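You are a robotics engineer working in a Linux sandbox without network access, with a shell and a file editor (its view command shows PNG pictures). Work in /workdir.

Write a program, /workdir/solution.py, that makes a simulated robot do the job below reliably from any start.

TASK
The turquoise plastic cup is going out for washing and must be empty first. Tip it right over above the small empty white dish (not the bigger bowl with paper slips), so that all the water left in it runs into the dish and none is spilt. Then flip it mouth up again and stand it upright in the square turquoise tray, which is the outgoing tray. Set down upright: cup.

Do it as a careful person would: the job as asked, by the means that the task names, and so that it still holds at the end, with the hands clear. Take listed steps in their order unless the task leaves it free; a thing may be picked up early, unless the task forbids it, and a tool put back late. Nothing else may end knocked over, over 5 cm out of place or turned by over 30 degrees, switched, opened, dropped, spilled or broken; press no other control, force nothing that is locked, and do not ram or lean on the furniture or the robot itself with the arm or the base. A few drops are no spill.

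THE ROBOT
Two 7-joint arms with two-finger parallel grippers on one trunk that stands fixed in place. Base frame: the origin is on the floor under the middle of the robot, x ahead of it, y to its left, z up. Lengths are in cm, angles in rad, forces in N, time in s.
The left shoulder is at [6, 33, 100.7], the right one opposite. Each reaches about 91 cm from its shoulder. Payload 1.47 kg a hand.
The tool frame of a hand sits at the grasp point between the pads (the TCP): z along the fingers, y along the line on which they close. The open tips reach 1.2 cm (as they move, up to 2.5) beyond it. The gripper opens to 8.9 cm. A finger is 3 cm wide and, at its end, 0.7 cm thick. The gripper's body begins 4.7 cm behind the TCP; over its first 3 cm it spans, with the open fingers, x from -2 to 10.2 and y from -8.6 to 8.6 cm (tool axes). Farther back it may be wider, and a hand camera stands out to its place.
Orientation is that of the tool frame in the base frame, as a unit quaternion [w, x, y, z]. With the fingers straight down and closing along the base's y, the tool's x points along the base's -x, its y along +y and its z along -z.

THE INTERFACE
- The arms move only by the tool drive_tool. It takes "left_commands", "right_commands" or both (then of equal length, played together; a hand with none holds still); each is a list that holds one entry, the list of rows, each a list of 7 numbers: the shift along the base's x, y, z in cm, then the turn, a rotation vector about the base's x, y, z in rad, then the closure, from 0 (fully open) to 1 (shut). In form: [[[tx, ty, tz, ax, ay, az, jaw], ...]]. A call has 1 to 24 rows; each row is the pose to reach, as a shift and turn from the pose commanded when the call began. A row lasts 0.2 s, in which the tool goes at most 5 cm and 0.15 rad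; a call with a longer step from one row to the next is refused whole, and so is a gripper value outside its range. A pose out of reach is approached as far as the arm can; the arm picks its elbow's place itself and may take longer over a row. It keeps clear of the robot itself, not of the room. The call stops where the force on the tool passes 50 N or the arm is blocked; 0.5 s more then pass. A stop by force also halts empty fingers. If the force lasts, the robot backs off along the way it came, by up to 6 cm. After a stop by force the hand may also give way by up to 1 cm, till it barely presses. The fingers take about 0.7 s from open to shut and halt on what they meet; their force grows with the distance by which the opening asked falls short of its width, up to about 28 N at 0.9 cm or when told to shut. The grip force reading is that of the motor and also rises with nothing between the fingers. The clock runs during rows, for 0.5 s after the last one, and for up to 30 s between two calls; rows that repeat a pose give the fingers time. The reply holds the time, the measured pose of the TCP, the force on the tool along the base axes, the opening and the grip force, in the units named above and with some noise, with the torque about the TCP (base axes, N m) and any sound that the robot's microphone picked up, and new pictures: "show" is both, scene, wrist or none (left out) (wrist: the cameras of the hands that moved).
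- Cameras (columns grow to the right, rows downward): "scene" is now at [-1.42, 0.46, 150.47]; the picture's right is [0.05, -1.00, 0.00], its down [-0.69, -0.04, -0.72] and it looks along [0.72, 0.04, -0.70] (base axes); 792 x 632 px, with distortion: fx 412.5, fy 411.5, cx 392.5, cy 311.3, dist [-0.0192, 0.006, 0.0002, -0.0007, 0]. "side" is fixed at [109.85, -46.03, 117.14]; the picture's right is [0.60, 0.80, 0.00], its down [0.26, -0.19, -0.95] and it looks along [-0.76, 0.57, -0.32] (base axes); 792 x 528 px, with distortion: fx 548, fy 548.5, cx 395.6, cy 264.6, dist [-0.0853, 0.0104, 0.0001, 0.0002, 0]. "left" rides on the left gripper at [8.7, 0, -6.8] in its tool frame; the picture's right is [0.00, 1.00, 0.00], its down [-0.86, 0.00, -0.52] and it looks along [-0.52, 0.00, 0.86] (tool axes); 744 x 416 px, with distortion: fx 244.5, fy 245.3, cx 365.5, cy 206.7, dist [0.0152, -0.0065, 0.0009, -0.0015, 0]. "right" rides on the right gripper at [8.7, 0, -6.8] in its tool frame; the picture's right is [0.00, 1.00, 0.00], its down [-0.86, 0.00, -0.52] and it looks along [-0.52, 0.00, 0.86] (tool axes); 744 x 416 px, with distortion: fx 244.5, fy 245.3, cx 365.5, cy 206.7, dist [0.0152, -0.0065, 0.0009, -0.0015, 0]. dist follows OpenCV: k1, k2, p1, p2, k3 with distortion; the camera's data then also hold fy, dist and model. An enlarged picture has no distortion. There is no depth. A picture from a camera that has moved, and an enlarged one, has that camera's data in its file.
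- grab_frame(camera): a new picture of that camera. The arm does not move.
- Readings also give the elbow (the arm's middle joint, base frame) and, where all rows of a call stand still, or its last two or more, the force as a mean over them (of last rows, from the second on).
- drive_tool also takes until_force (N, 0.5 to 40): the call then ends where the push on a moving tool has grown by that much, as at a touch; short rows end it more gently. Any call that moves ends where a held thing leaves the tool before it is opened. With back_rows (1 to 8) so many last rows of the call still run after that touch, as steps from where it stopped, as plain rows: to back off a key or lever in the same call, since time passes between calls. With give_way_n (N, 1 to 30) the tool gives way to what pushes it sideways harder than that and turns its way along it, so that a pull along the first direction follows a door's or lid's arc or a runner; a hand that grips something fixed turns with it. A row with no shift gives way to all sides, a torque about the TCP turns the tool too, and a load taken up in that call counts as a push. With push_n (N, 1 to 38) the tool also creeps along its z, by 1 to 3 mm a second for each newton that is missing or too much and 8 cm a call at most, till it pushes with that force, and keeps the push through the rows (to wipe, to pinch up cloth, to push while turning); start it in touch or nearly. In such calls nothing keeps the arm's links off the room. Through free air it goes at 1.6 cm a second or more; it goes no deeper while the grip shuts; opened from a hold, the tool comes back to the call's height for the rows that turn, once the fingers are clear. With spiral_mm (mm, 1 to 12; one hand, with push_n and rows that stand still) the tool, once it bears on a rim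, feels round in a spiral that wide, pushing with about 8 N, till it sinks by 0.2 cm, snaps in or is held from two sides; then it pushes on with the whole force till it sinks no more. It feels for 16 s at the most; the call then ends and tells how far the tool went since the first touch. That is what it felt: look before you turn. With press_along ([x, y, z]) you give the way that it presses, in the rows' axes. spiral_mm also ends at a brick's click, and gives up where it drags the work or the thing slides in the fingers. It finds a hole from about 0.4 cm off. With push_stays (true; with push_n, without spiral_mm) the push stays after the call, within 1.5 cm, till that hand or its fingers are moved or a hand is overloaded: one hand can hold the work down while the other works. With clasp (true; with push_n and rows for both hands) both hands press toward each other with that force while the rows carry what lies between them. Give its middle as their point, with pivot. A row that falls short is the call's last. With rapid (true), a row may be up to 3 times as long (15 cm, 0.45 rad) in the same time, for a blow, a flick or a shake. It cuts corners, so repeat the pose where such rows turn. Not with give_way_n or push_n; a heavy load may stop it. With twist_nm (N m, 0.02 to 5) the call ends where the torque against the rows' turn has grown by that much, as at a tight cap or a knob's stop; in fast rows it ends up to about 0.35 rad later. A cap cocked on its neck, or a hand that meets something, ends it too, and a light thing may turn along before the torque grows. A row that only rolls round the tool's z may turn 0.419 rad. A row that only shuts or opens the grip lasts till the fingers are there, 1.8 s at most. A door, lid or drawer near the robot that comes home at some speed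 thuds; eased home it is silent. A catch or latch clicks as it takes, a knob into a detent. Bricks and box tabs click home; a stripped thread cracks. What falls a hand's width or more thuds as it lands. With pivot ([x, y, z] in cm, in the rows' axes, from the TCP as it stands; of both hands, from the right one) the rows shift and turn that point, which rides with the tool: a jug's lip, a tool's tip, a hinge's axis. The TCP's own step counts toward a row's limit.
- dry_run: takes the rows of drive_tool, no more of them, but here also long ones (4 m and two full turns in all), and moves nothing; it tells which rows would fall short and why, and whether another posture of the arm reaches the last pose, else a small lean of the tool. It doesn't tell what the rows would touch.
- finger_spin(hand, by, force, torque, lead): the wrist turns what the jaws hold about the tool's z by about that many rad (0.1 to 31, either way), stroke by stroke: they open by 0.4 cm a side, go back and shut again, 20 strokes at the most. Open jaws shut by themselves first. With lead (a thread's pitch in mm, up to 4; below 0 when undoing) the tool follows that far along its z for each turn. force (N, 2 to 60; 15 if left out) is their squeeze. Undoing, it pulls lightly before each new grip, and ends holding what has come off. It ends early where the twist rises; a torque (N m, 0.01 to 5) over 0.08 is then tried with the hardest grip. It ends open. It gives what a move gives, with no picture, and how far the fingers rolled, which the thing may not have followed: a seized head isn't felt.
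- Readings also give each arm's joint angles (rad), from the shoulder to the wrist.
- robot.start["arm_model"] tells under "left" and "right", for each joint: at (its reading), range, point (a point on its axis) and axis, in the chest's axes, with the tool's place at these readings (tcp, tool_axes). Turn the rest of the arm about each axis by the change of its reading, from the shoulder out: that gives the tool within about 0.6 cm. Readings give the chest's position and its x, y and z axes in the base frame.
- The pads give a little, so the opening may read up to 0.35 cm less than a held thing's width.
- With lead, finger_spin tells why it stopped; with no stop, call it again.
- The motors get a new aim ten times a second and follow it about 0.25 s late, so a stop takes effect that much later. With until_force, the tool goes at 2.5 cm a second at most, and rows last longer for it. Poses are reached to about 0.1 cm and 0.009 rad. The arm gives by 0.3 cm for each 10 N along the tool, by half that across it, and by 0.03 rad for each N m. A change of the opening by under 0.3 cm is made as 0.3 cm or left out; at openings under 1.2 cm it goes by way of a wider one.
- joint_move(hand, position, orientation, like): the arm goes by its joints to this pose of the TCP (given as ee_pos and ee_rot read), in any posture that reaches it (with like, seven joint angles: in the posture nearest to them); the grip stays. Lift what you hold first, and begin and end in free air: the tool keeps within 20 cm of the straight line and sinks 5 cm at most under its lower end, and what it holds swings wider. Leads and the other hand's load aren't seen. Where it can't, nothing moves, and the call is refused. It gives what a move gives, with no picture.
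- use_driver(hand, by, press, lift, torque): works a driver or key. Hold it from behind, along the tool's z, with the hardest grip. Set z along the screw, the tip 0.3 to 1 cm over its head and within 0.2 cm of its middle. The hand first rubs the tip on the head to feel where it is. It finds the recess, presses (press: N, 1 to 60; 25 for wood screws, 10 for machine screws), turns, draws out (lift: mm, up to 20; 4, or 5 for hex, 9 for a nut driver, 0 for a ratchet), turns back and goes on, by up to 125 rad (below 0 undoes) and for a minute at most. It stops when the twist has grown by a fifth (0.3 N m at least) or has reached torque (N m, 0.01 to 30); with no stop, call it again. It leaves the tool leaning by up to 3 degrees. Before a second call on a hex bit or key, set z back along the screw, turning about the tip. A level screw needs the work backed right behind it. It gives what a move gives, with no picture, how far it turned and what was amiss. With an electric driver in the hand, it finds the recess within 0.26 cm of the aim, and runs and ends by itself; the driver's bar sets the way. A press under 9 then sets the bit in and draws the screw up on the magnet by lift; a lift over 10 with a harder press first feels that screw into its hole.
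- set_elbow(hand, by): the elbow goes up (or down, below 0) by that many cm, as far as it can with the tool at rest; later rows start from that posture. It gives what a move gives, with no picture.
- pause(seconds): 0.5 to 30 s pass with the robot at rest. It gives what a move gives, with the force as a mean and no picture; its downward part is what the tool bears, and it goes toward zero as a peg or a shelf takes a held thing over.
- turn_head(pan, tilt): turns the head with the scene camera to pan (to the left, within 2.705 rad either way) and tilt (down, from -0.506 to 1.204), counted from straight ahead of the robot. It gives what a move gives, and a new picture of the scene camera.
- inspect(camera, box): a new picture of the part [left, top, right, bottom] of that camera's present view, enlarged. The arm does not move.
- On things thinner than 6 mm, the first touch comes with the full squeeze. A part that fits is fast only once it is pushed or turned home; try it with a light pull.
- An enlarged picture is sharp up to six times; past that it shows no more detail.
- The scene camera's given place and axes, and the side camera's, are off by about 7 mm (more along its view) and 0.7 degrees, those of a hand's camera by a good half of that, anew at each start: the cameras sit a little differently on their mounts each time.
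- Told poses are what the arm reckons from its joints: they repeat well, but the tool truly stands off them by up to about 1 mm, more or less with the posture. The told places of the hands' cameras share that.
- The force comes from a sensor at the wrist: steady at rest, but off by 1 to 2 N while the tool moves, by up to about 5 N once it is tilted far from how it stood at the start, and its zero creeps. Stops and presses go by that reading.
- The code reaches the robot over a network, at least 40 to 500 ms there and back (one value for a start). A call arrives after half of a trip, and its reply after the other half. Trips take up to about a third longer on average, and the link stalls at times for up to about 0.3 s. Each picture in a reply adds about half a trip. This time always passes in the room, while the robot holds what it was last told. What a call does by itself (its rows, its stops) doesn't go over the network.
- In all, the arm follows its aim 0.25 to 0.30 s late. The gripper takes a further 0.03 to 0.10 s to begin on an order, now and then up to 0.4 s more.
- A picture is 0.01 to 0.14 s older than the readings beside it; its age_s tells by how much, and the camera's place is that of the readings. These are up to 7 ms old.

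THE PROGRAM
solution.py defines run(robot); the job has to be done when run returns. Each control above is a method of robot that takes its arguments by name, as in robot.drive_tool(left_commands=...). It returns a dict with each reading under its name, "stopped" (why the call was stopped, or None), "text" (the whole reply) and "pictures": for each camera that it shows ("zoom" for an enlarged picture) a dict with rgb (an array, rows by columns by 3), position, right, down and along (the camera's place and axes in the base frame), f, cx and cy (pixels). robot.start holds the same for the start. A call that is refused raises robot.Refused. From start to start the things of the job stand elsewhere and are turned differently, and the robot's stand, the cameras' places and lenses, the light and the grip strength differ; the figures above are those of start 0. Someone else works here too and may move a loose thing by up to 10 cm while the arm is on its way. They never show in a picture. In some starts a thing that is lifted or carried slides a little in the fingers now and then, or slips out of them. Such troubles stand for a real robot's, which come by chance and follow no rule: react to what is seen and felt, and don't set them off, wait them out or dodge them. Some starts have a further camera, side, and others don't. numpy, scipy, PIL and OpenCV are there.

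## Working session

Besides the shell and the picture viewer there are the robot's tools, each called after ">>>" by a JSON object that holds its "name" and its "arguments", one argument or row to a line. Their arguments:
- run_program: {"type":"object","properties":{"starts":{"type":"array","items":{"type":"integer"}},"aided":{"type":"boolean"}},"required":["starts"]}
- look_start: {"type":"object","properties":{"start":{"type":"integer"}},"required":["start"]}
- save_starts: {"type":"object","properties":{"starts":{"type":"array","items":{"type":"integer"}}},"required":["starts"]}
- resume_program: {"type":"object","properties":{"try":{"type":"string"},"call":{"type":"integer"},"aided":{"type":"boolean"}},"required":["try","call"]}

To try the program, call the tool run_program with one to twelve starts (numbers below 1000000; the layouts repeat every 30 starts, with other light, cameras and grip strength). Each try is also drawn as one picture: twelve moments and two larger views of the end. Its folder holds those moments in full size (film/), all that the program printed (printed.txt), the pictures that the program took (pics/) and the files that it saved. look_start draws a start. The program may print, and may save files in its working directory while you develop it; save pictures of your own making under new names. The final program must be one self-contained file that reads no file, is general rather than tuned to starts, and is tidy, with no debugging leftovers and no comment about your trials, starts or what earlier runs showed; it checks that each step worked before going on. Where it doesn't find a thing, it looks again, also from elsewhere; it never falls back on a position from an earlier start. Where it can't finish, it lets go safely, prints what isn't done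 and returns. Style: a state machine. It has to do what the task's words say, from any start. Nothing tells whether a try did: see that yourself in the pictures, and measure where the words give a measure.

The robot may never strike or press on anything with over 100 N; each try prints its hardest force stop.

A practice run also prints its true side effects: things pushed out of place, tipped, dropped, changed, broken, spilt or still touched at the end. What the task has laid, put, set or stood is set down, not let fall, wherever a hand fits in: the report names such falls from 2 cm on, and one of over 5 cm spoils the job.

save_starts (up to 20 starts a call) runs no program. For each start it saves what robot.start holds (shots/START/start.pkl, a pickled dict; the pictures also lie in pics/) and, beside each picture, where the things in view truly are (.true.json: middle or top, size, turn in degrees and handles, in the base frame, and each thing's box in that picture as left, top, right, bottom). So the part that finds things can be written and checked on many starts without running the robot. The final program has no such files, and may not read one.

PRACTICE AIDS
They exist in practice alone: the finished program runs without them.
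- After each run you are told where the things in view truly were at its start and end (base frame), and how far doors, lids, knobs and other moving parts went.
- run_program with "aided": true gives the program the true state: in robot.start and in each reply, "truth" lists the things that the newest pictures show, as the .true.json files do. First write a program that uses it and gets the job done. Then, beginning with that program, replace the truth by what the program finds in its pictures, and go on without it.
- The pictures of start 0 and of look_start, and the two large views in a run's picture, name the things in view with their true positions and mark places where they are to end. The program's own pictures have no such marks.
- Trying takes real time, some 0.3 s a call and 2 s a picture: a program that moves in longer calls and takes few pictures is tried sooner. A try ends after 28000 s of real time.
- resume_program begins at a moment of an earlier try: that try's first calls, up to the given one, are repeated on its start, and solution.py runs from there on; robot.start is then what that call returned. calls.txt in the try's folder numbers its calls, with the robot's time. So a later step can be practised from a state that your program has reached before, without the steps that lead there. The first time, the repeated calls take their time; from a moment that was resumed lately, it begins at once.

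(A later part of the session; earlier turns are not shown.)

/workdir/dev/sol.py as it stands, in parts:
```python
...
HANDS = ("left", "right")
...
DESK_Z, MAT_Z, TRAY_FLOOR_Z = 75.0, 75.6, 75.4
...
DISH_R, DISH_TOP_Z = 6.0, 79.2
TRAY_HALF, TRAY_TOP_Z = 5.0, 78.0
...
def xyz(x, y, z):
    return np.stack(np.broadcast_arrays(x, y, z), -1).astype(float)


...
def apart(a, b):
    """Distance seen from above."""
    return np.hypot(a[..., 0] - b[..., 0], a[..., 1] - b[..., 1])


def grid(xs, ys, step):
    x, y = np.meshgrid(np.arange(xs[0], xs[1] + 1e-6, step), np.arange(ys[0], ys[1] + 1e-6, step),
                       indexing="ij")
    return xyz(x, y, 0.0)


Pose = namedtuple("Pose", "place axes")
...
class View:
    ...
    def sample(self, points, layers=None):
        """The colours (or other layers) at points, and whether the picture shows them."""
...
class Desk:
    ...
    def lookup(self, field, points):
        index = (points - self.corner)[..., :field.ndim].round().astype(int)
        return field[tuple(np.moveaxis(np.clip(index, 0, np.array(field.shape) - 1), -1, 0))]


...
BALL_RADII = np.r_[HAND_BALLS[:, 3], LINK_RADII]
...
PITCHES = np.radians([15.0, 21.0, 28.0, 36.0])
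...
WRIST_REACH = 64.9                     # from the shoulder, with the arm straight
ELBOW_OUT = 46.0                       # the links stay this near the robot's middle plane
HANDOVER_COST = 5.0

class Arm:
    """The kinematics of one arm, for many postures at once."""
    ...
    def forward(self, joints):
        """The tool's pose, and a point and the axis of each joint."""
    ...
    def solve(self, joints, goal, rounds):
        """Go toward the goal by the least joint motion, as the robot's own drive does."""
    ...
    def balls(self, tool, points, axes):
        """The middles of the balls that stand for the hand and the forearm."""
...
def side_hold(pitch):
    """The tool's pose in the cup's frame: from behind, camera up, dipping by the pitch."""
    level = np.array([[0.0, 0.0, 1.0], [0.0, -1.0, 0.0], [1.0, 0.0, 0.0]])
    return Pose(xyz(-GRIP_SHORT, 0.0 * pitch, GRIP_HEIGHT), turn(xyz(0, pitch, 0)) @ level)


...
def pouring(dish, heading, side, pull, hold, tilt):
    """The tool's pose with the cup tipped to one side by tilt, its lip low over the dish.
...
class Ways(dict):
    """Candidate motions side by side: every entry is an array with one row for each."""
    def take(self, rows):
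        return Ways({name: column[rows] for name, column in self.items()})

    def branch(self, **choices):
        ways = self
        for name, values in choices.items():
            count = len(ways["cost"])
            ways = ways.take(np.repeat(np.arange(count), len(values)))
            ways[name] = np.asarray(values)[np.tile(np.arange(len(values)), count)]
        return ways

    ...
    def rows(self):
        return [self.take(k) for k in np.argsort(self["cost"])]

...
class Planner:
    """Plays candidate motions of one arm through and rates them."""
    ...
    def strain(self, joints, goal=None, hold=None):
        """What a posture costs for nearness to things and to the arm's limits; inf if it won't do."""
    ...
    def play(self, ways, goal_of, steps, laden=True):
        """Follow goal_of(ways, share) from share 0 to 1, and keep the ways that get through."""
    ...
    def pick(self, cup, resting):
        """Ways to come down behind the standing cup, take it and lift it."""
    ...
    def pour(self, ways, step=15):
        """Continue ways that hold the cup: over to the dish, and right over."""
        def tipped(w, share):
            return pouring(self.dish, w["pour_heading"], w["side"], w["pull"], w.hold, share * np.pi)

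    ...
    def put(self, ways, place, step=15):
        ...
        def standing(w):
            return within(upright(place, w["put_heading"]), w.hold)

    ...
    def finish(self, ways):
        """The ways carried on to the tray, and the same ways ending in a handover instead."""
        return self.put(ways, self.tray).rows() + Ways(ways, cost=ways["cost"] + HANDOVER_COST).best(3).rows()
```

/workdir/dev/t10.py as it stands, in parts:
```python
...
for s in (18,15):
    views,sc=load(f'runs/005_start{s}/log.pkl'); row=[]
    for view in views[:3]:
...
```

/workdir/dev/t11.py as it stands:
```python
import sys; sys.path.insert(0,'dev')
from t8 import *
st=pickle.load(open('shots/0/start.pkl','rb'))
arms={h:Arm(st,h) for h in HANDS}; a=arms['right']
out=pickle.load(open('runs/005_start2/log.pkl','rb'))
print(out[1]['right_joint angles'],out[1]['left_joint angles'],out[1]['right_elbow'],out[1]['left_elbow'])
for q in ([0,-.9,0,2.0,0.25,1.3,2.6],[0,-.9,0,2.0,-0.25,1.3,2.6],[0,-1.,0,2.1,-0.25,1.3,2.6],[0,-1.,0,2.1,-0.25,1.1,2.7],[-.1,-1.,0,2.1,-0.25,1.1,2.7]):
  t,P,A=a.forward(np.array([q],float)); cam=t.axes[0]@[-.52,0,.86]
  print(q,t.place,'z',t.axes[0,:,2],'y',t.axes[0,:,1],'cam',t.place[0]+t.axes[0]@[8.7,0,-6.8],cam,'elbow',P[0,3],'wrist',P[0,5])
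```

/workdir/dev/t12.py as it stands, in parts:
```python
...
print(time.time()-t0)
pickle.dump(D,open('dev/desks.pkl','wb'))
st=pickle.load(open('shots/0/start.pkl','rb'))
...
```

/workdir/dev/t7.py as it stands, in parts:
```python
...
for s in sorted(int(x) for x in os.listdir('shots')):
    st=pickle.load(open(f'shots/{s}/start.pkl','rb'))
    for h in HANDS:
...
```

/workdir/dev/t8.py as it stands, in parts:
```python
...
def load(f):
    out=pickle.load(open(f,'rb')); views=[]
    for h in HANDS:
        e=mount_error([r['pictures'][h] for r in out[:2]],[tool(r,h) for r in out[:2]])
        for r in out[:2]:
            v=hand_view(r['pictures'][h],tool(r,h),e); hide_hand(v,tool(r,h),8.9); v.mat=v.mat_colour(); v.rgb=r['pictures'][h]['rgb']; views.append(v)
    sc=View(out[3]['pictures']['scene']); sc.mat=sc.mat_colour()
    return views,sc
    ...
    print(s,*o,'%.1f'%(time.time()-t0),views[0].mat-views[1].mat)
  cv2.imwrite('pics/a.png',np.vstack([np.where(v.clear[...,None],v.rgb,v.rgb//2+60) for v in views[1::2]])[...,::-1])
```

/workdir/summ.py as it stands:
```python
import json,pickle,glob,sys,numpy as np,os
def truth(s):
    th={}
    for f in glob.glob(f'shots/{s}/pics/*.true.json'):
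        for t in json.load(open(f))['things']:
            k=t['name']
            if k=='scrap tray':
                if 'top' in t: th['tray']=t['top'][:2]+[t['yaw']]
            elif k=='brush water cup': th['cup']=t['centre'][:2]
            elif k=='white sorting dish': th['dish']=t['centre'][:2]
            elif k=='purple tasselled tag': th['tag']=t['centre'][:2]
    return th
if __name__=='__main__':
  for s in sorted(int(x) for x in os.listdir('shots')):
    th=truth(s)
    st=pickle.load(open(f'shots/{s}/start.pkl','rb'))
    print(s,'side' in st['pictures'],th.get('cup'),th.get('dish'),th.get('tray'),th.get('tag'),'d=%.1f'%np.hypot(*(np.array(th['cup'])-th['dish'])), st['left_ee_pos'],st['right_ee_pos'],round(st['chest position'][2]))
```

```bash
cd /workdir && sed -i 's/^for q in .*/for q in ([0,-.85,0,2.25,0.2,1.3,2.6],[-.1,-.85,0,2.25,0.2,1.3,2.5],[-.15,-.8,0,2.25,0.25,1.3,2.45],[-.2,-.75,0,2.2,0.3,1.35,2.4],[-.2,-.7,0,2.2,0.3,1.3,2.4]):/' dev/t11.py && python3 dev/t11.py
```

```text
[0.66, 0.384, -0.438, 1.253, 0.161, 1.539, -2.897] [0.695, 0.316, -0.623, 1.377, 0.183, 1.508, -3.06] [19.48, -25.3, 126.11] [18.13, 26.9, 127.2]
[0, -0.85, 0, 2.25, 0.2, 1.3, 2.6] [[ 37.23 -28.7  118.82]] z [ 0.42  0.19 -0.89] y [-0.5   0.87 -0.05] cam [ 27.75 -34.   120.81] [ 0.76  0.4  -0.52] elbow [-12.55 -33.01 124.  ] wrist [ 19.89 -33.02 137.46]
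[-0.1, -0.85, 0, 2.25, 0.2, 1.3, 2.5] [[ 37.51 -31.84 118.82]] z [ 0.44  0.15 -0.89] y [-0.48  0.87 -0.1 ] cam [ 27.93 -36.94 120.87] [ 0.77  0.37 -0.52] elbow [-12.45 -31.16 124.  ] wrist [ 19.82 -34.41 137.46]
[-0.15, -0.8, 0, 2.25, 0.25, 1.3, 2.45] [[ 38.51 -32.5  117.47]] z [ 0.41  0.18 -0.89] y [-0.49  0.87 -0.05] cam [ 29.02 -37.69 119.69] [ 0.75  0.39 -0.54] elbow [-11.16 -30.42 124.9 ] wrist [ 21.53 -35.37 136.72]
[-0.2, -0.75, 0, 2.2, 0.3, 1.35, 2.4] [[ 38.92 -32.94 117.84]] z [ 0.38  0.22 -0.9 ] y [-0.5   0.87 -0.  ] cam [ 29.57 -38.34 120.14] [ 0.73  0.42 -0.55] elbow [ -9.81 -29.81 125.74] wrist [ 22.6  -36.39 137.55]
[-0.2, -0.7, 0, 2.2, 0.3, 1.3, 2.4] [[ 40.71 -33.5  116.92]] z [ 0.38  0.21 -0.9 ] y [-0.49  0.87 -0.  ] cam [ 31.29 -38.78 119.23] [ 0.74  0.41 -0.55] elbow [ -8.56 -30.06 126.51] wrist [ 24.38 -36.75 136.66]
```

```bash
cd /workdir && cat > dev/t13.py <<'E'
import sys; sys.path.insert(0,'dev')
from t8 import *
D=pickle.load(open('dev/desks.pkl','rb'))
W=np.array([-0.15,-0.85,0.0,2.28,0.28,1.33,2.45])
def desc(w): 
    return 'cost %.2f pitch %.0f head %.0f pour %.0f side %d pull %d put %s q %s'%(w['cost'],np.degrees(w['pitch']),np.degrees(w['heading']),np.degrees(w['pour_heading']),w['side'],w['pull'],'%.0f'%np.degrees(w['put_heading']) if 'put_heading' in w else 'HANDOVER',w['at_cup'])
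for s in sorted(D):
    t=truth(s); st=pickle.load(open(f'shots/{s}/start.pkl','rb'))
    arms={h:Arm(st,h) for h in HANDS}
    cup,dish,tray=(xyz(*t[k][:2],z) for k,z in(('cup',MAT_Z),('dish',MAT_Z),('tray',TRAY_FLOOR_Z)))
    print(s,cup,dish,tray)
    for h,o in(('left','right'),('right','left')):
        t0=time.time()
        P=Planner(arms[h],D[s],dish,tray,arms[o].balls(*arms[o].forward(W[None]))[0])
        a=P.pick(cup,W); n1=len(a['cost']); t1=time.time()
        if not n1: print('  ',h,'no pick'); continue
        try: b=P.pour(a)
        except Exception as e: print('  ',h,n1,'ERR',repr(e)); continue
        n2=len(b['cost']); t2=time.time()
        if not n2: print('  ',h,n1,'no pour'); continue
        c=sorted(P.finish(b),key=lambda w:w['cost'])
        print('  ',h,n1,n2,len(c),'%.1f %.1f %.1f'%(t1-t0,t2-t1,time.time()-t2),desc(c[0]))
E
python3 dev/t13.py
```

```text
2 [80.6 18.  75.6] [64.9 14.3 75.6] [ 57.1 -16.2  75.4]
   left 34 80 361 0.7 0.7 1.3 cost 4.10 pitch 28 head 49 pour 42 side 1 pull 0 put 1 q [ 0.26  1.17  0.35  1.02 -1.58  1.24  2.04]
   right no pick
4 [60.1 19.8 75.6] [77.8 24.2 75.6] [ 56.7 -14.5  75.4]
   left 59 no pour
   right 60 no pour
6 [63.1 11.1 75.6] [84.8 30.1 75.6] [ 64.6 -12.4  75.4]
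   left 60 no pour
   right 60 no pour
9 [60.5 25.6 75.6] [76.1 29.5 75.6] [ 68.3 -12.9  75.4]
   left 53 22 87 0.6 0.6 0.5 cost 6.41 pitch 15 head 52 pour 57 side 1 pull 0 put 9 q [ 1.45  1.05 -1.04  2.08 -0.87  0.62  2.41]
   right 60 no pour
13 [60.7  7.7 75.6] [90.7  6.  75.6] [ 63.8 -25.6  75.4]
   left 60 70 200 0.6 1.7 0.7 cost 5.07 pitch 15 head -49 pour -33 side -1 pull 1 put -75 q [ 0.57  0.56 -0.33  2.23  2.48  1.09 -2.76]
   right 60 no pour
15 [34.2  0.  75.6] [36.7 19.6 75.6] [ 74.  -18.6  75.4]
   left 33 5 11 0.6 0.4 0.1 cost 5.24 pitch 15 head 10 pour 36 side 1 pull 0 put -7 q [ 1.79  0.48 -0.39  2.39 -1.38  1.17  2.8 ]
   right 48 80 144 0.7 2.0 1.0 cost 3.53 pitch 21 head -11 pour 15 side -1 pull 0 put -33 q [ 1.55  0.38 -0.19  2.41 -1.42  1.16  2.76]
16 [58.1 -4.9 75.6] [57.2  9.7 75.6] [ 86.5 -18.8  75.4]
   left 58 80 3 1.1 1.6 0.7 cost 6.75 pitch 15 head 12 pour 36 side 1 pull 0 put HANDOVER q [ 0.82  0.75  0.12  1.84 -1.86  1.18  2.56]
   right 60 80 229 0.7 1.1 1.0 cost 3.55 pitch 21 head -20 pour -5 side -1 pull 0 put -20 q [ 0.94  0.6  -0.17  2.04 -1.72  0.97  2.61]
18 [56.5 22.4 75.6] [89.6 20.5 75.6] [ 61.4 -10.4  75.4]
   left 52 80 306 0.6 2.0 1.1 cost 3.49 pitch 21 head 48 pour 22 side 1 pull 0 put 7 q [ 0.81  0.53 -0.21  2.16 -1.44  1.1   2.64]
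   right 60 no pour
19 [68.5 15.9 75.6] [82.  17.3 75.6] [ 59.8 -18.3  75.4]
   left 60 80 346 0.6 0.9 1.1 cost 3.40 pitch 21 head 45 pour 33 side 1 pull 0 put 1 q [ 0.29  0.85  0.38  1.66 -1.69  1.36  2.41]
   right 60 8 27 0.7 1.9 0.2 cost 9.21 pitch 15 head 14 pour 18 side -1 pull 2 put -45 q [ 0.53  1.02  0.33  1.39 -2.41  0.81  2.4 ]
21 [55.1 14.5 75.6] [88.9 17.1 75.6] [ 63.9 -28.4  75.4]
   left 60 51 102 0.7 2.4 0.8 cost 5.92 pitch 15 head 39 pour 34 side 1 pull 1 put -17 q [ 1.73  1.   -1.04  2.16 -0.92  0.64  2.47]
   right 60 no pour
23 [76.8  9.  75.6] [84.5 23.9 75.6] [ 69.8 -21.1  75.4]
   left 56 no pour
   right 60 no pour
28 [61.3 17.7 75.6] [80.9  3.7 75.6] [ 76.5 -19.4  75.4]
   left 59 80 102 0.5 2.0 0.7 cost 6.25 pitch 15 head 9 pour 9 side 1 pull 0 put -22 q [ 0.08  0.51  0.39  2.34 -2.48  1.15  2.78]
   right 60 80 242 0.5 2.8 1.5 cost 3.39 pitch 21 head -5 pour -4 side -1 pull 0 put -34 q [ 0.74  1.01  0.34  1.36 -1.86  1.12  2.23]
```

```bash
cd /workdir && cat > dev/t14.py <<'E'
import sys; sys.path.insert(0,'dev')
from t8 import *
D=pickle.load(open('dev/desks.pkl','rb')); ims=[]
for s in (4,6,23,9,2,18):
    t=truth(s); views,sc=load(f'runs/005_start{s}/log.pkl'); d=D[s]
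    g=d.corner+grid((0,104),(0,118),.25)
    c,seen=views[1].sample(g,views[1].rgb.astype(np.float32)); im=(c*seen[...,None]).astype(np.uint8)
    tall=np.kron(d.to_tall[...,3]==0,np.ones((4,4),bool))[2:2+im.shape[0],2:2+im.shape[1]]
    low=np.kron(d.to_low[...,1]==0,np.ones((4,4),bool))[2:2+im.shape[0],2:2+im.shape[1]]
    im[low]=im[low]//2+np.uint8((127,127,0)); im[tall]=(255,0,0)
    im=np.ascontiguousarray(im[::-1,::-1])
    for k,r in (('cup',3.6),('dish',6),('tray',5)):
        u=(np.array(t[k][:2])-d.corner[:2])*4; cv2.circle(im,(int(im.shape[1]-u[1]),int(im.shape[0]-u[0])),int(r*4),(0,255,0),1)
    cv2.putText(im,str(s),(5,400),0,.7,(255,255,255)); ims.append(im)
cv2.imwrite('pics/a.png',np.vstack([np.hstack(ims[i:i+3]) for i in (0,3)])[...,::-1])
E
python3 dev/t14.py
```

```text
(no output)
```

View /workdir/pics/a.png

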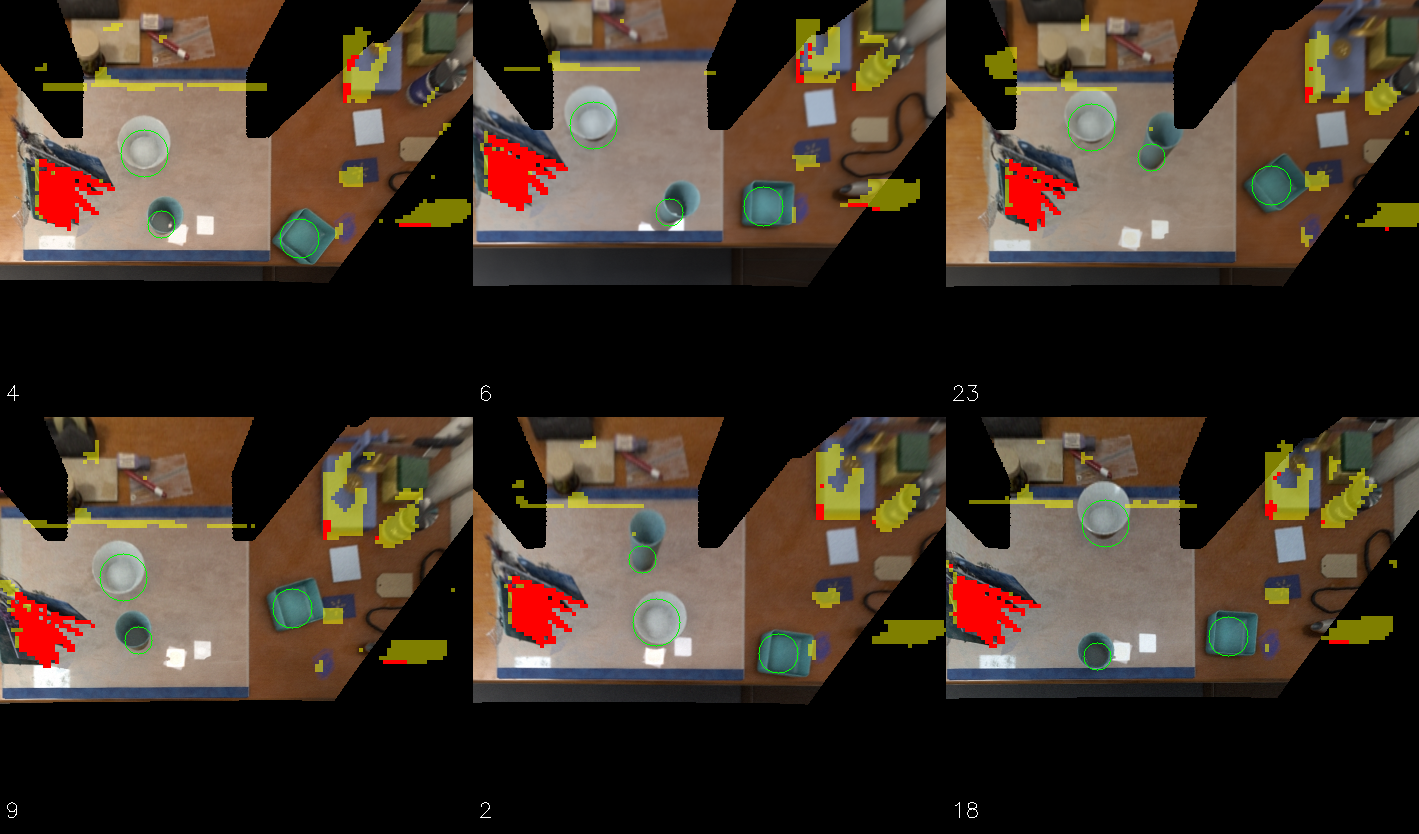

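```bash
cd /workdir && cat > dev/dbg.py <<'E'
from sol import *
def terms(self,joints,goal=None,hold=None):
    arm, desk = self.arm, self.desk
    tool, points, axes = arm.forward(joints)
    balls = arm.balls(tool, points, axes)
    def from_post(place, radius, top):
        return np.hypot(np.maximum(apart(balls, place) - radius, 0), np.maximum(balls[..., 2] - top, 0))
    others = np.linalg.norm(balls[:, 4::2, None] - self.other_balls[4::2], axis=-1) - BALL_RADII[4::2]
    T=dict(mat=balls[...,2]-MAT_Z,dish=from_post(self.dish, DISH_R + 0.4, DISH_TOP_Z),tray=from_post(self.tray, 1.35 * TRAY_HALF, TRAY_TOP_Z),tall=desk.lookup(desk.to_tall, balls) - 1.5,
       low=desk.lookup(desk.to_low, balls))
    o={k:((v-BALL_RADII).min(-1),(v-BALL_RADII).argmin(-1)) for k,v in T.items()}
    z=np.zeros(len(joints),int)
    o['other']=((others.min(-1) - BALL_RADII[4::2]).min(-1) - 3.0,z)
    o['self']=((from_post(arm.shoulder, 8.0, arm.shoulder[2] + 8.0) - BALL_RADII)[:, :-4].min(-1),z)
    o['out']=(ELBOW_OUT - np.abs(balls[..., 1]).max(-1),np.abs(balls[..., 1]).argmax(-1))
    sl=np.minimum(joints - arm.low, arm.high - joints); o['slack']=(sl.min(-1),sl.argmin(-1))
    o['spare']=(WRIST_REACH - np.linalg.norm(points[:, 5] - arm.shoulder, axis=-1),z)
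    if goal is not None: o['miss']=(np.linalg.norm(goal.place - tool.place, axis=-1),z)
    return o
def show(o,k=0): return ' '.join('%s %.2f/%d'%(n,v[k],i[k]) for n,(v,i) in o.items() if v[k]<(6 if n!='slack' else .5))
E
cat > dev/t15.py <<'E'
import sys; sys.path.insert(0,'dev')
from t8 import *
from dbg import *
D=pickle.load(open('dev/desks.pkl','rb'))
W=np.array([-0.15,-0.85,0.0,2.28,0.28,1.33,2.45])
s=4;h,o='left','right'
t=truth(s); st=pickle.load(open(f'shots/{s}/start.pkl','rb'))
arms={h:Arm(st,h) for h in HANDS}
cup,dish,tray=(xyz(*t[k][:2],z) for k,z in(('cup',MAT_Z),('dish',MAT_Z),('tray',TRAY_FLOOR_Z)))
P=Planner(arms[h],D[s],dish,tray,arms[o].balls(*arms[o].forward(W[None]))[0])
a=P.pick(cup,W)
for w in a.rows()[:60:3]:
    print('%.2f p%.0f h%.0f'%(w['cost'],np.degrees(w['pitch']),np.degrees(w['heading'])),w['at_cup'],show(terms(P,w['at_cup'][None])))
w=a.rows()[0]
for hd in (0,15,30):
  for side in (-1,1):
    q=w['joints'][None]; print('heading',hd,side)
    for tl in np.radians(np.arange(0,181,15)):
        g=pouring(dish,np.radians([hd]),np.array([side]),np.array([0.]),Pose(w['hold_place'][None],w['hold_axes'][None]),tl)
        q=arms[h].solve(q,g,20)
        if round(np.degrees(tl))%45==0: print('  ',q[0],g.place[0],show(terms(P,q,g)))
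E
python3 dev/t15.py
```

```text
0.41 p15 h46 [ 1.53  1.06 -1.03  2.06 -0.86  0.62  2.39] mat 1.92/10
0.44 p15 h22 [ 0.13  0.54  0.42  2.31 -2.18  1.27  2.73] mat 1.92/10 slack 0.32/6
0.52 p21 h22 [ 0.49  0.45  0.01  2.28 -2.07  0.97  2.75] mat 2.98/10 slack 0.30/6
0.56 p21 h-38 [ 0.41  0.42 -0.35  2.37  2.42  0.99 -2.76] mat 2.98/10 tall 4.52/2 slack 0.29/6
0.69 p21 h46 [ 0.98  1.13 -0.36  1.5   2.03 -1.02 -0.66] mat 2.06/17
0.76 p21 h-14 [ 0.44  0.8  -0.21  2.43 -0.01 -1.28  0.16] mat 2.34/18 slack 0.38/5
0.98 p28 h46 [ 0.97  1.06 -0.36  1.52  2.11 -0.94 -0.77] mat 3.86/0
1.01 p28 h22 [ 0.49  0.79  0.2   2.12  1.14 -1.09 -0.31] mat 3.86/0
1.04 p28 h-38 [ 0.15  0.37 -0.05  2.31  2.35  0.73 -2.76] mat 3.86/0 tall 4.52/2 slack 0.30/6
1.06 p28 h-2 [ 0.19  0.7   0.25  2.42  0.43 -1.12 -0.18] mat 3.86/0
1.53 p36 h46 [ 0.92  0.98 -0.34  1.51  2.22 -0.88 -0.93] mat 3.82/0
1.55 p36 h34 [ 1.06  0.88 -0.46  1.81  2.   -0.64 -0.76] mat 3.82/0
1.58 p36 h-50 [-0.02  0.38  0.11  2.22  1.88  0.61 -2.51] mat 3.82/0 tall 4.96/2
1.61 p36 h10 [ 0.36  0.35 -0.04  2.25 -2.24  0.51  2.63] mat 3.82/0 slack 0.42/6
1.64 p36 h10 [ 0.87  0.63 -0.33  2.37  0.77 -0.69  0.03] mat 3.82/0
1.79 p28 h-2 [-0.12  0.37  0.41  2.35 -2.7   0.7   2.78] mat 3.86/0 slack 0.28/6
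2.62 p21 h-2 [-0.08  0.4   0.4   2.41 -2.77  0.91  2.85] mat 2.98/10 slack 0.20/6
5.39 p21 h-50 [-0.36  0.48  0.35  2.26  2.02  0.84 -2.82] mat 2.98/10 tall 3.97/2 slack 0.24/6
6.67 p36 h-26 [ 0.23  0.58 -0.19  2.44 -0.49 -0.87  0.19] mat 3.82/0
8.04 p36 h-62 [-0.68  0.56  0.77  2.17  1.36  0.47 -2.39] mat 3.82/0 tall 3.30/2 out 4.07/23
heading 0 -1
   [ 1.07  2.03 -1.85  1.8  -0.35 -0.85  2.37] [77.4  19.22 86.3 ] dish 5.42/0 tall 3.61/2 slack 0.03/1 miss 0.00/0
   [ 1.11  1.85 -1.6   1.8  -0.12 -0.72  2.74] [78.52 18.25 86.57] mat 5.62/2 dish 2.02/2 tall 5.41/12 slack 0.20/1 miss 0.00/0
   [ 1.09  1.82 -1.43  1.8   0.35 -0.74  3.03] [78.49 20.1  89.1 ] mat 4.22/18 dish 1.50/2 tall -0.54/12 slack 0.02/6 miss 0.00/0
   [ 0.98  1.75 -1.25  1.71  0.73 -0.91  3.38] [77.6  23.12 90.55] mat -1.26/18 dish 2.29/12 tall -0.87/12 low 1.92/12 slack -0.32/6 miss 0.00/0
   [ 0.84  1.53 -1.04  1.66  0.68 -1.11  3.91] [77.4  24.78 93.72] mat -0.73/18 dish 1.50/12 tall 0.64/7 low 5.99/12 slack -0.86/6 miss 0.00/0
heading 0 1
   [ 0.87  2.07 -1.85  1.84 -0.16 -1.02  2.22] [77.4  29.18 86.3 ] mat 5.24/23 dish 5.42/5 tall -3.40/3 low 4.16/10 slack -0.02/1 miss 0.00/0
   [ 0.71  2.33 -2.16  1.81 -0.05 -0.97  1.72] [78.52 30.15 86.57] mat -0.01/23 dish 2.02/7 tall -3.50/10 low 4.00/10 slack -0.27/1 miss 0.00/0
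   [ 0.6   2.55 -2.46  1.88 -0.01 -0.79  1.22] [78.49 28.3  89.1 ] mat -3.97/23 dish 1.50/7 tall -3.50/10 low 4.80/7 slack -0.49/1 miss 0.00/0
   [ 0.54  2.71 -2.7   1.92 -0.18 -0.55  0.75] [77.6  25.28 90.55] mat -6.48/23 dish 2.29/12 tall 0.99/8 low 4.96/7 slack -0.65/1 miss 0.00/0
   [ 0.4   2.71 -2.94  1.91 -0.4  -0.52  0.21] [77.4  23.62 93.72] mat -6.29/23 dish 1.50/12 tall 1.59/7 slack -0.65/1 miss 0.00/0
heading 15 -1
   [ 1.14  1.79 -1.74  1.61 -0.98 -0.47  2.76] [78.7  19.29 86.3 ] dish 5.42/0 tall 5.44/2 slack 0.27/1 miss 0.00/0
   [ 1.16  1.74 -1.6   1.66 -0.63 -0.32  3.15] [80.04 18.64 86.57] mat 5.62/2 dish 2.02/2 slack -0.10/6 miss 0.00/0
   [ 1.2   1.94 -1.63  1.78 -0.09 -0.31  3.6 ] [79.52 20.41 89.1 ] mat 5.10/2 dish 1.50/2 tall 1.30/12 slack -0.54/6 miss 0.00/0
   [ 1.21  2.19 -1.66  1.83  0.48 -0.26  4.07] [77.88 23.11 90.55] mat 1.40/23 dish 2.29/12 tall 0.42/12 low 2.90/12 slack -1.02/6 miss 0.00/0
   [ 1.17  2.2  -1.63  1.8   0.9  -0.3   4.48] [77.26 24.66 93.72] mat 1.13/23 dish 1.50/12 tall 0.64/7 slack -1.43/6 miss 0.00/0
heading 15 1
   [ 1.07  1.99 -1.8   1.89 -0.56 -0.74  2.49] [76.12 28.91 86.3 ] dish 5.42/5 tall -2.40/3 low 5.85/1 slack 0.07/1 miss 0.00/0
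   [ 0.94  2.28 -2.09  1.85 -0.56 -0.79  2.05] [76.96 30.14 86.57] mat 1.10/23 dish 2.02/7 tall -2.16/3 low 4.40/10 slack -0.22/1 miss 0.00/0
   [ 0.85  2.46 -2.36  1.83 -0.68 -0.68  1.64] [77.4  28.34 89.1 ] mat -2.40/23 dish 1.50/7 tall -0.67/10 low 4.96/7 slack -0.41/1 miss 0.00/0
   [ 0.87  2.52 -2.47  1.69 -1.13 -0.49  1.37] [77.33 25.19 90.55] mat -3.36/23 dish 2.29/12 tall 0.51/7 low 4.56/7 slack -0.46/1 miss 0.00/0
   [ 0.77  2.5  -2.65  1.59 -1.36 -0.5   0.84] [77.56 23.54 93.72] mat -2.63/23 dish 1.50/12 tall 1.26/7 slack -0.44/1 miss 0.00/0
heading 30 -1
   [ 1.04  1.22 -1.09  1.52 -1.02  0.27  2.25] [79.94 19.69 86.3 ] dish 5.42/0 miss 0.00/0
   [ 1.08  1.39 -1.23  1.47 -0.79  0.23  2.98] [81.4  19.41 86.57] mat 5.62/2 dish 2.02/2 slack 0.07/6 miss 0.00/0
   [ 1.19  1.67 -1.48  1.58 -0.52  0.15  3.77] [80.44 20.99 89.1 ] mat 5.10/2 dish 1.50/2 tall 3.30/12 slack -0.71/6 miss 0.00/0
   [ 1.27  1.99 -1.63  1.72 -0.15  0.12  4.46] [78.16 23.17 90.55] mat 5.10/12 dish 2.29/12 tall 3.30/12 low 5.42/12 slack -1.40/6 miss 0.00/0
   [ 1.27  2.14 -1.7   1.8   0.23  0.1   5.  ] [77.16 24.5  93.72] mat 2.88/23 dish 1.50/12 tall 1.90/7 slack -1.95/6 miss 0.00/0
heading 30 1
   [ 1.19  1.45 -1.45  1.77 -1.3  -0.12  2.77] [74.96 28.31 86.3 ] dish 5.42/5 tall -0.96/1 low 5.65/1 slack 0.29/6 miss 0.00/0
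   [ 1.18  1.56 -1.51  1.7  -1.55 -0.12  2.32] [75.45 29.71 86.57] mat 5.62/7 dish 2.02/7 tall -0.75/1 low 5.81/10 slack 0.50/1 miss 0.00/0
   [ 1.22  1.52 -1.43  1.73 -1.44  0.15  1.42] [76.34 28.1  89.1 ] mat 5.10/7 dish 1.50/7 tall 2.33/10 miss 0.00/0
   [ 1.24  1.51 -1.34  1.67 -1.37  0.43  0.58] [77.09 25.03 90.55] mat 5.10/12 dish 2.29/12 tall 2.29/7 low 5.75/7 miss 0.00/0
   [ 1.22  1.46 -1.31  1.63 -1.4   0.55 -0.27] [77.74 23.5  93.72] mat 5.10/12 dish 1.50/12 tall 2.73/7 miss 0.00/0
```

```bash
cd /workdir && cat > dev/t16.py <<'E'
import sys; sys.path.insert(0,'dev')
from t8 import *
from dbg import *
D=pickle.load(open('dev/desks.pkl','rb'))
W=np.array([-0.15,-0.85,0.0,2.28,0.28,1.33,2.45])
h,o='left','right'
rng=np.random.default_rng(0)
for s in (4,6,23,9):
    t=truth(s); st=pickle.load(open(f'shots/{s}/start.pkl','rb'))
    arms={h:Arm(st,h) for h in HANDS}; arm=arms[h]
    cup,dish,tray=(xyz(*t[k][:2],z) for k,z in(('cup',MAT_Z),('dish',MAT_Z),('tray',TRAY_FLOOR_Z)))
    P=Planner(arms[h],D[s],dish,tray,arms[o].balls(*arms[o].forward(W[None]))[0])
    seeds=np.array([(sw,.9,-1.2*sw,1.5,r,b,sp) for sw in (-.9,-.6,-.3,0,.3,.6,.9) for r,b,sp in ((-2.4, 0.7, 2.6), (2.4, 0.7, -2.6), (-1.5, 0.8, 2.0),(1.5, 0.8, -2.0), (0.0, -0.7, 0.0),(1.,-.7,-.8),(-1.,-.7,.8))])
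    w=Ways(cost=np.zeros(1)).branch(pitch=PITCHES,pour_heading=np.radians(np.arange(-30,76,10)),side=(-1.,1.),pull=(0.,),joints=seeds)
    w['hold_place'],w['hold_axes']=side_hold(w['pitch'])
    tp=lambda w,sh: pouring(dish,w['pour_heading'],w['side'],w['pull'],w.hold,sh*np.pi)
    q=arm.solve(w['joints'],tp(w,0),30); w['joints']=w['at_dish']=q=(q+np.pi)%(2*np.pi)-np.pi
    w['cost']=P.strain(q,tp(w,0)); w=w.take(np.isfinite(w['cost'])&(q[:,1]>0)); n=len(w['cost'])
    w=P.play(w,tp,12); print(s,dish,n,len(w['cost']))
    for side in (-1,1):
      for r in w.take(w['side']==side).rows()[:5]: print('  %.2f p%.0f h%.0f s%d'%(r['cost'],np.degrees(r['pitch']),np.degrees(r['pour_heading']),r['side']),r['at_dish'],r['joints'],arm.forward(r['at_dish'][None])[1][0,3])
E
python3 dev/t16.py
```

```text
4 [77.8 24.2 75.6] 1538 0
6 [84.8 30.1 75.6] 1356 0
23 [84.5 23.9 75.6] 1052 9
  4.09 p21 h10 s-1 [ 0.75  1.38 -1.19  0.9  -2.41 -0.22 -2.67] [ 0.83  1.18 -0.87  1.5  -2.3   0.99  0.17] [ 30.58  16.6  104.3 ]
  4.27 p15 h10 s-1 [ 0.85  1.46 -1.29  0.99 -2.47 -0.11 -2.47] [ 0.82  1.11 -0.84  1.52 -2.37  0.89  0.15] [ 29.17  14.38 102.45]
  4.28 p15 h10 s-1 [ 0.84  1.5  -1.29  0.93 -2.71 -0.14 -2.2 ] [ 0.94  1.27 -1.06  1.49 -2.25  0.75  0.28] [ 29.3   14.47 101.36]
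  4.28 p15 h10 s-1 [ 0.85  1.41 -1.25  1.04 -2.31 -0.07 -2.7 ] [ 0.71  1.01 -0.66  1.54 -2.45  0.97  0.06] [ 29.06  14.39 103.66]
  4.35 p21 h10 s-1 [ 0.74  1.39 -1.15  0.85 -2.62 -0.23 -2.47] [ 0.92  1.3  -1.03  1.48 -2.2   0.88  0.25] [ 30.77  16.77 103.8 ]
9 [76.1 29.5 75.6] 1849 288
  1.28 p28 h20 s-1 [ 0.92  1.18 -1.11  1.31 -2.65 -0.23 -2.53] [ 1.04  1.12 -0.97  1.85 -2.12  1.16  0.17] [ 26.66  13.54 109.75]
  1.29 p28 h20 s-1 [ 0.93  1.18 -1.14  1.33 -2.52 -0.23 -2.65] [ 0.98  1.04 -0.88  1.86 -2.18  1.23  0.13] [ 26.57  13.51 109.88]
  1.30 p36 h20 s-1 [ 0.77  1.12 -0.98  1.14 -2.72 -0.4  -2.58] [ 1.08  1.24 -1.07  1.8  -2.01  1.19  0.21] [ 28.85  16.79 110.82]
  1.42 p36 h20 s-1 [ 0.76  1.11 -0.93  1.13 -2.84 -0.39 -2.49] [ 1.13  1.36 -1.18  1.79 -1.92  1.08  0.25] [ 28.93  17.   110.96]
  1.59 p36 h20 s-1 [ 0.82  1.17 -1.15  1.2  -2.33 -0.43 -2.87] [ 0.9   1.02 -0.81  1.83 -2.21  1.41  0.09] [ 28.49  15.89 110.13]
  2.45 p28 h60 s1 [ 1.25  1.57 -1.43  1.71  0.65  0.65  1.13] [ 1.07  1.75 -1.48  1.31 -0.57  0.99 -1.  ] [ 20.18   6.81 100.05]
  2.45 p28 h60 s1 [ 1.26  1.7  -1.52  1.69  0.86  0.74  1.02] [ 1.08  1.87 -1.6   1.32 -0.37  0.93 -1.1 ] [19.9   6.98 96.55]
  2.45 p28 h60 s1 [ 1.26  1.74 -1.55  1.68  0.9   0.77  1.  ] [ 1.08  1.89 -1.63  1.33 -0.32  0.92 -1.12] [19.86  7.1  95.73]
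  2.45 p28 h60 s1 [ 1.23  1.46 -1.35  1.73  0.46  0.6   1.24] [ 1.05  1.66 -1.37  1.3  -0.72  1.04 -0.94] [ 20.53   7.09 102.92]
  2.48 p28 h70 s1 [ 1.18  1.73 -1.59  1.51  0.76  1.    1.2 ] [ 0.91  1.8  -1.54  1.01 -0.4   1.24 -1.21] [21.79  8.13 96.27]
```

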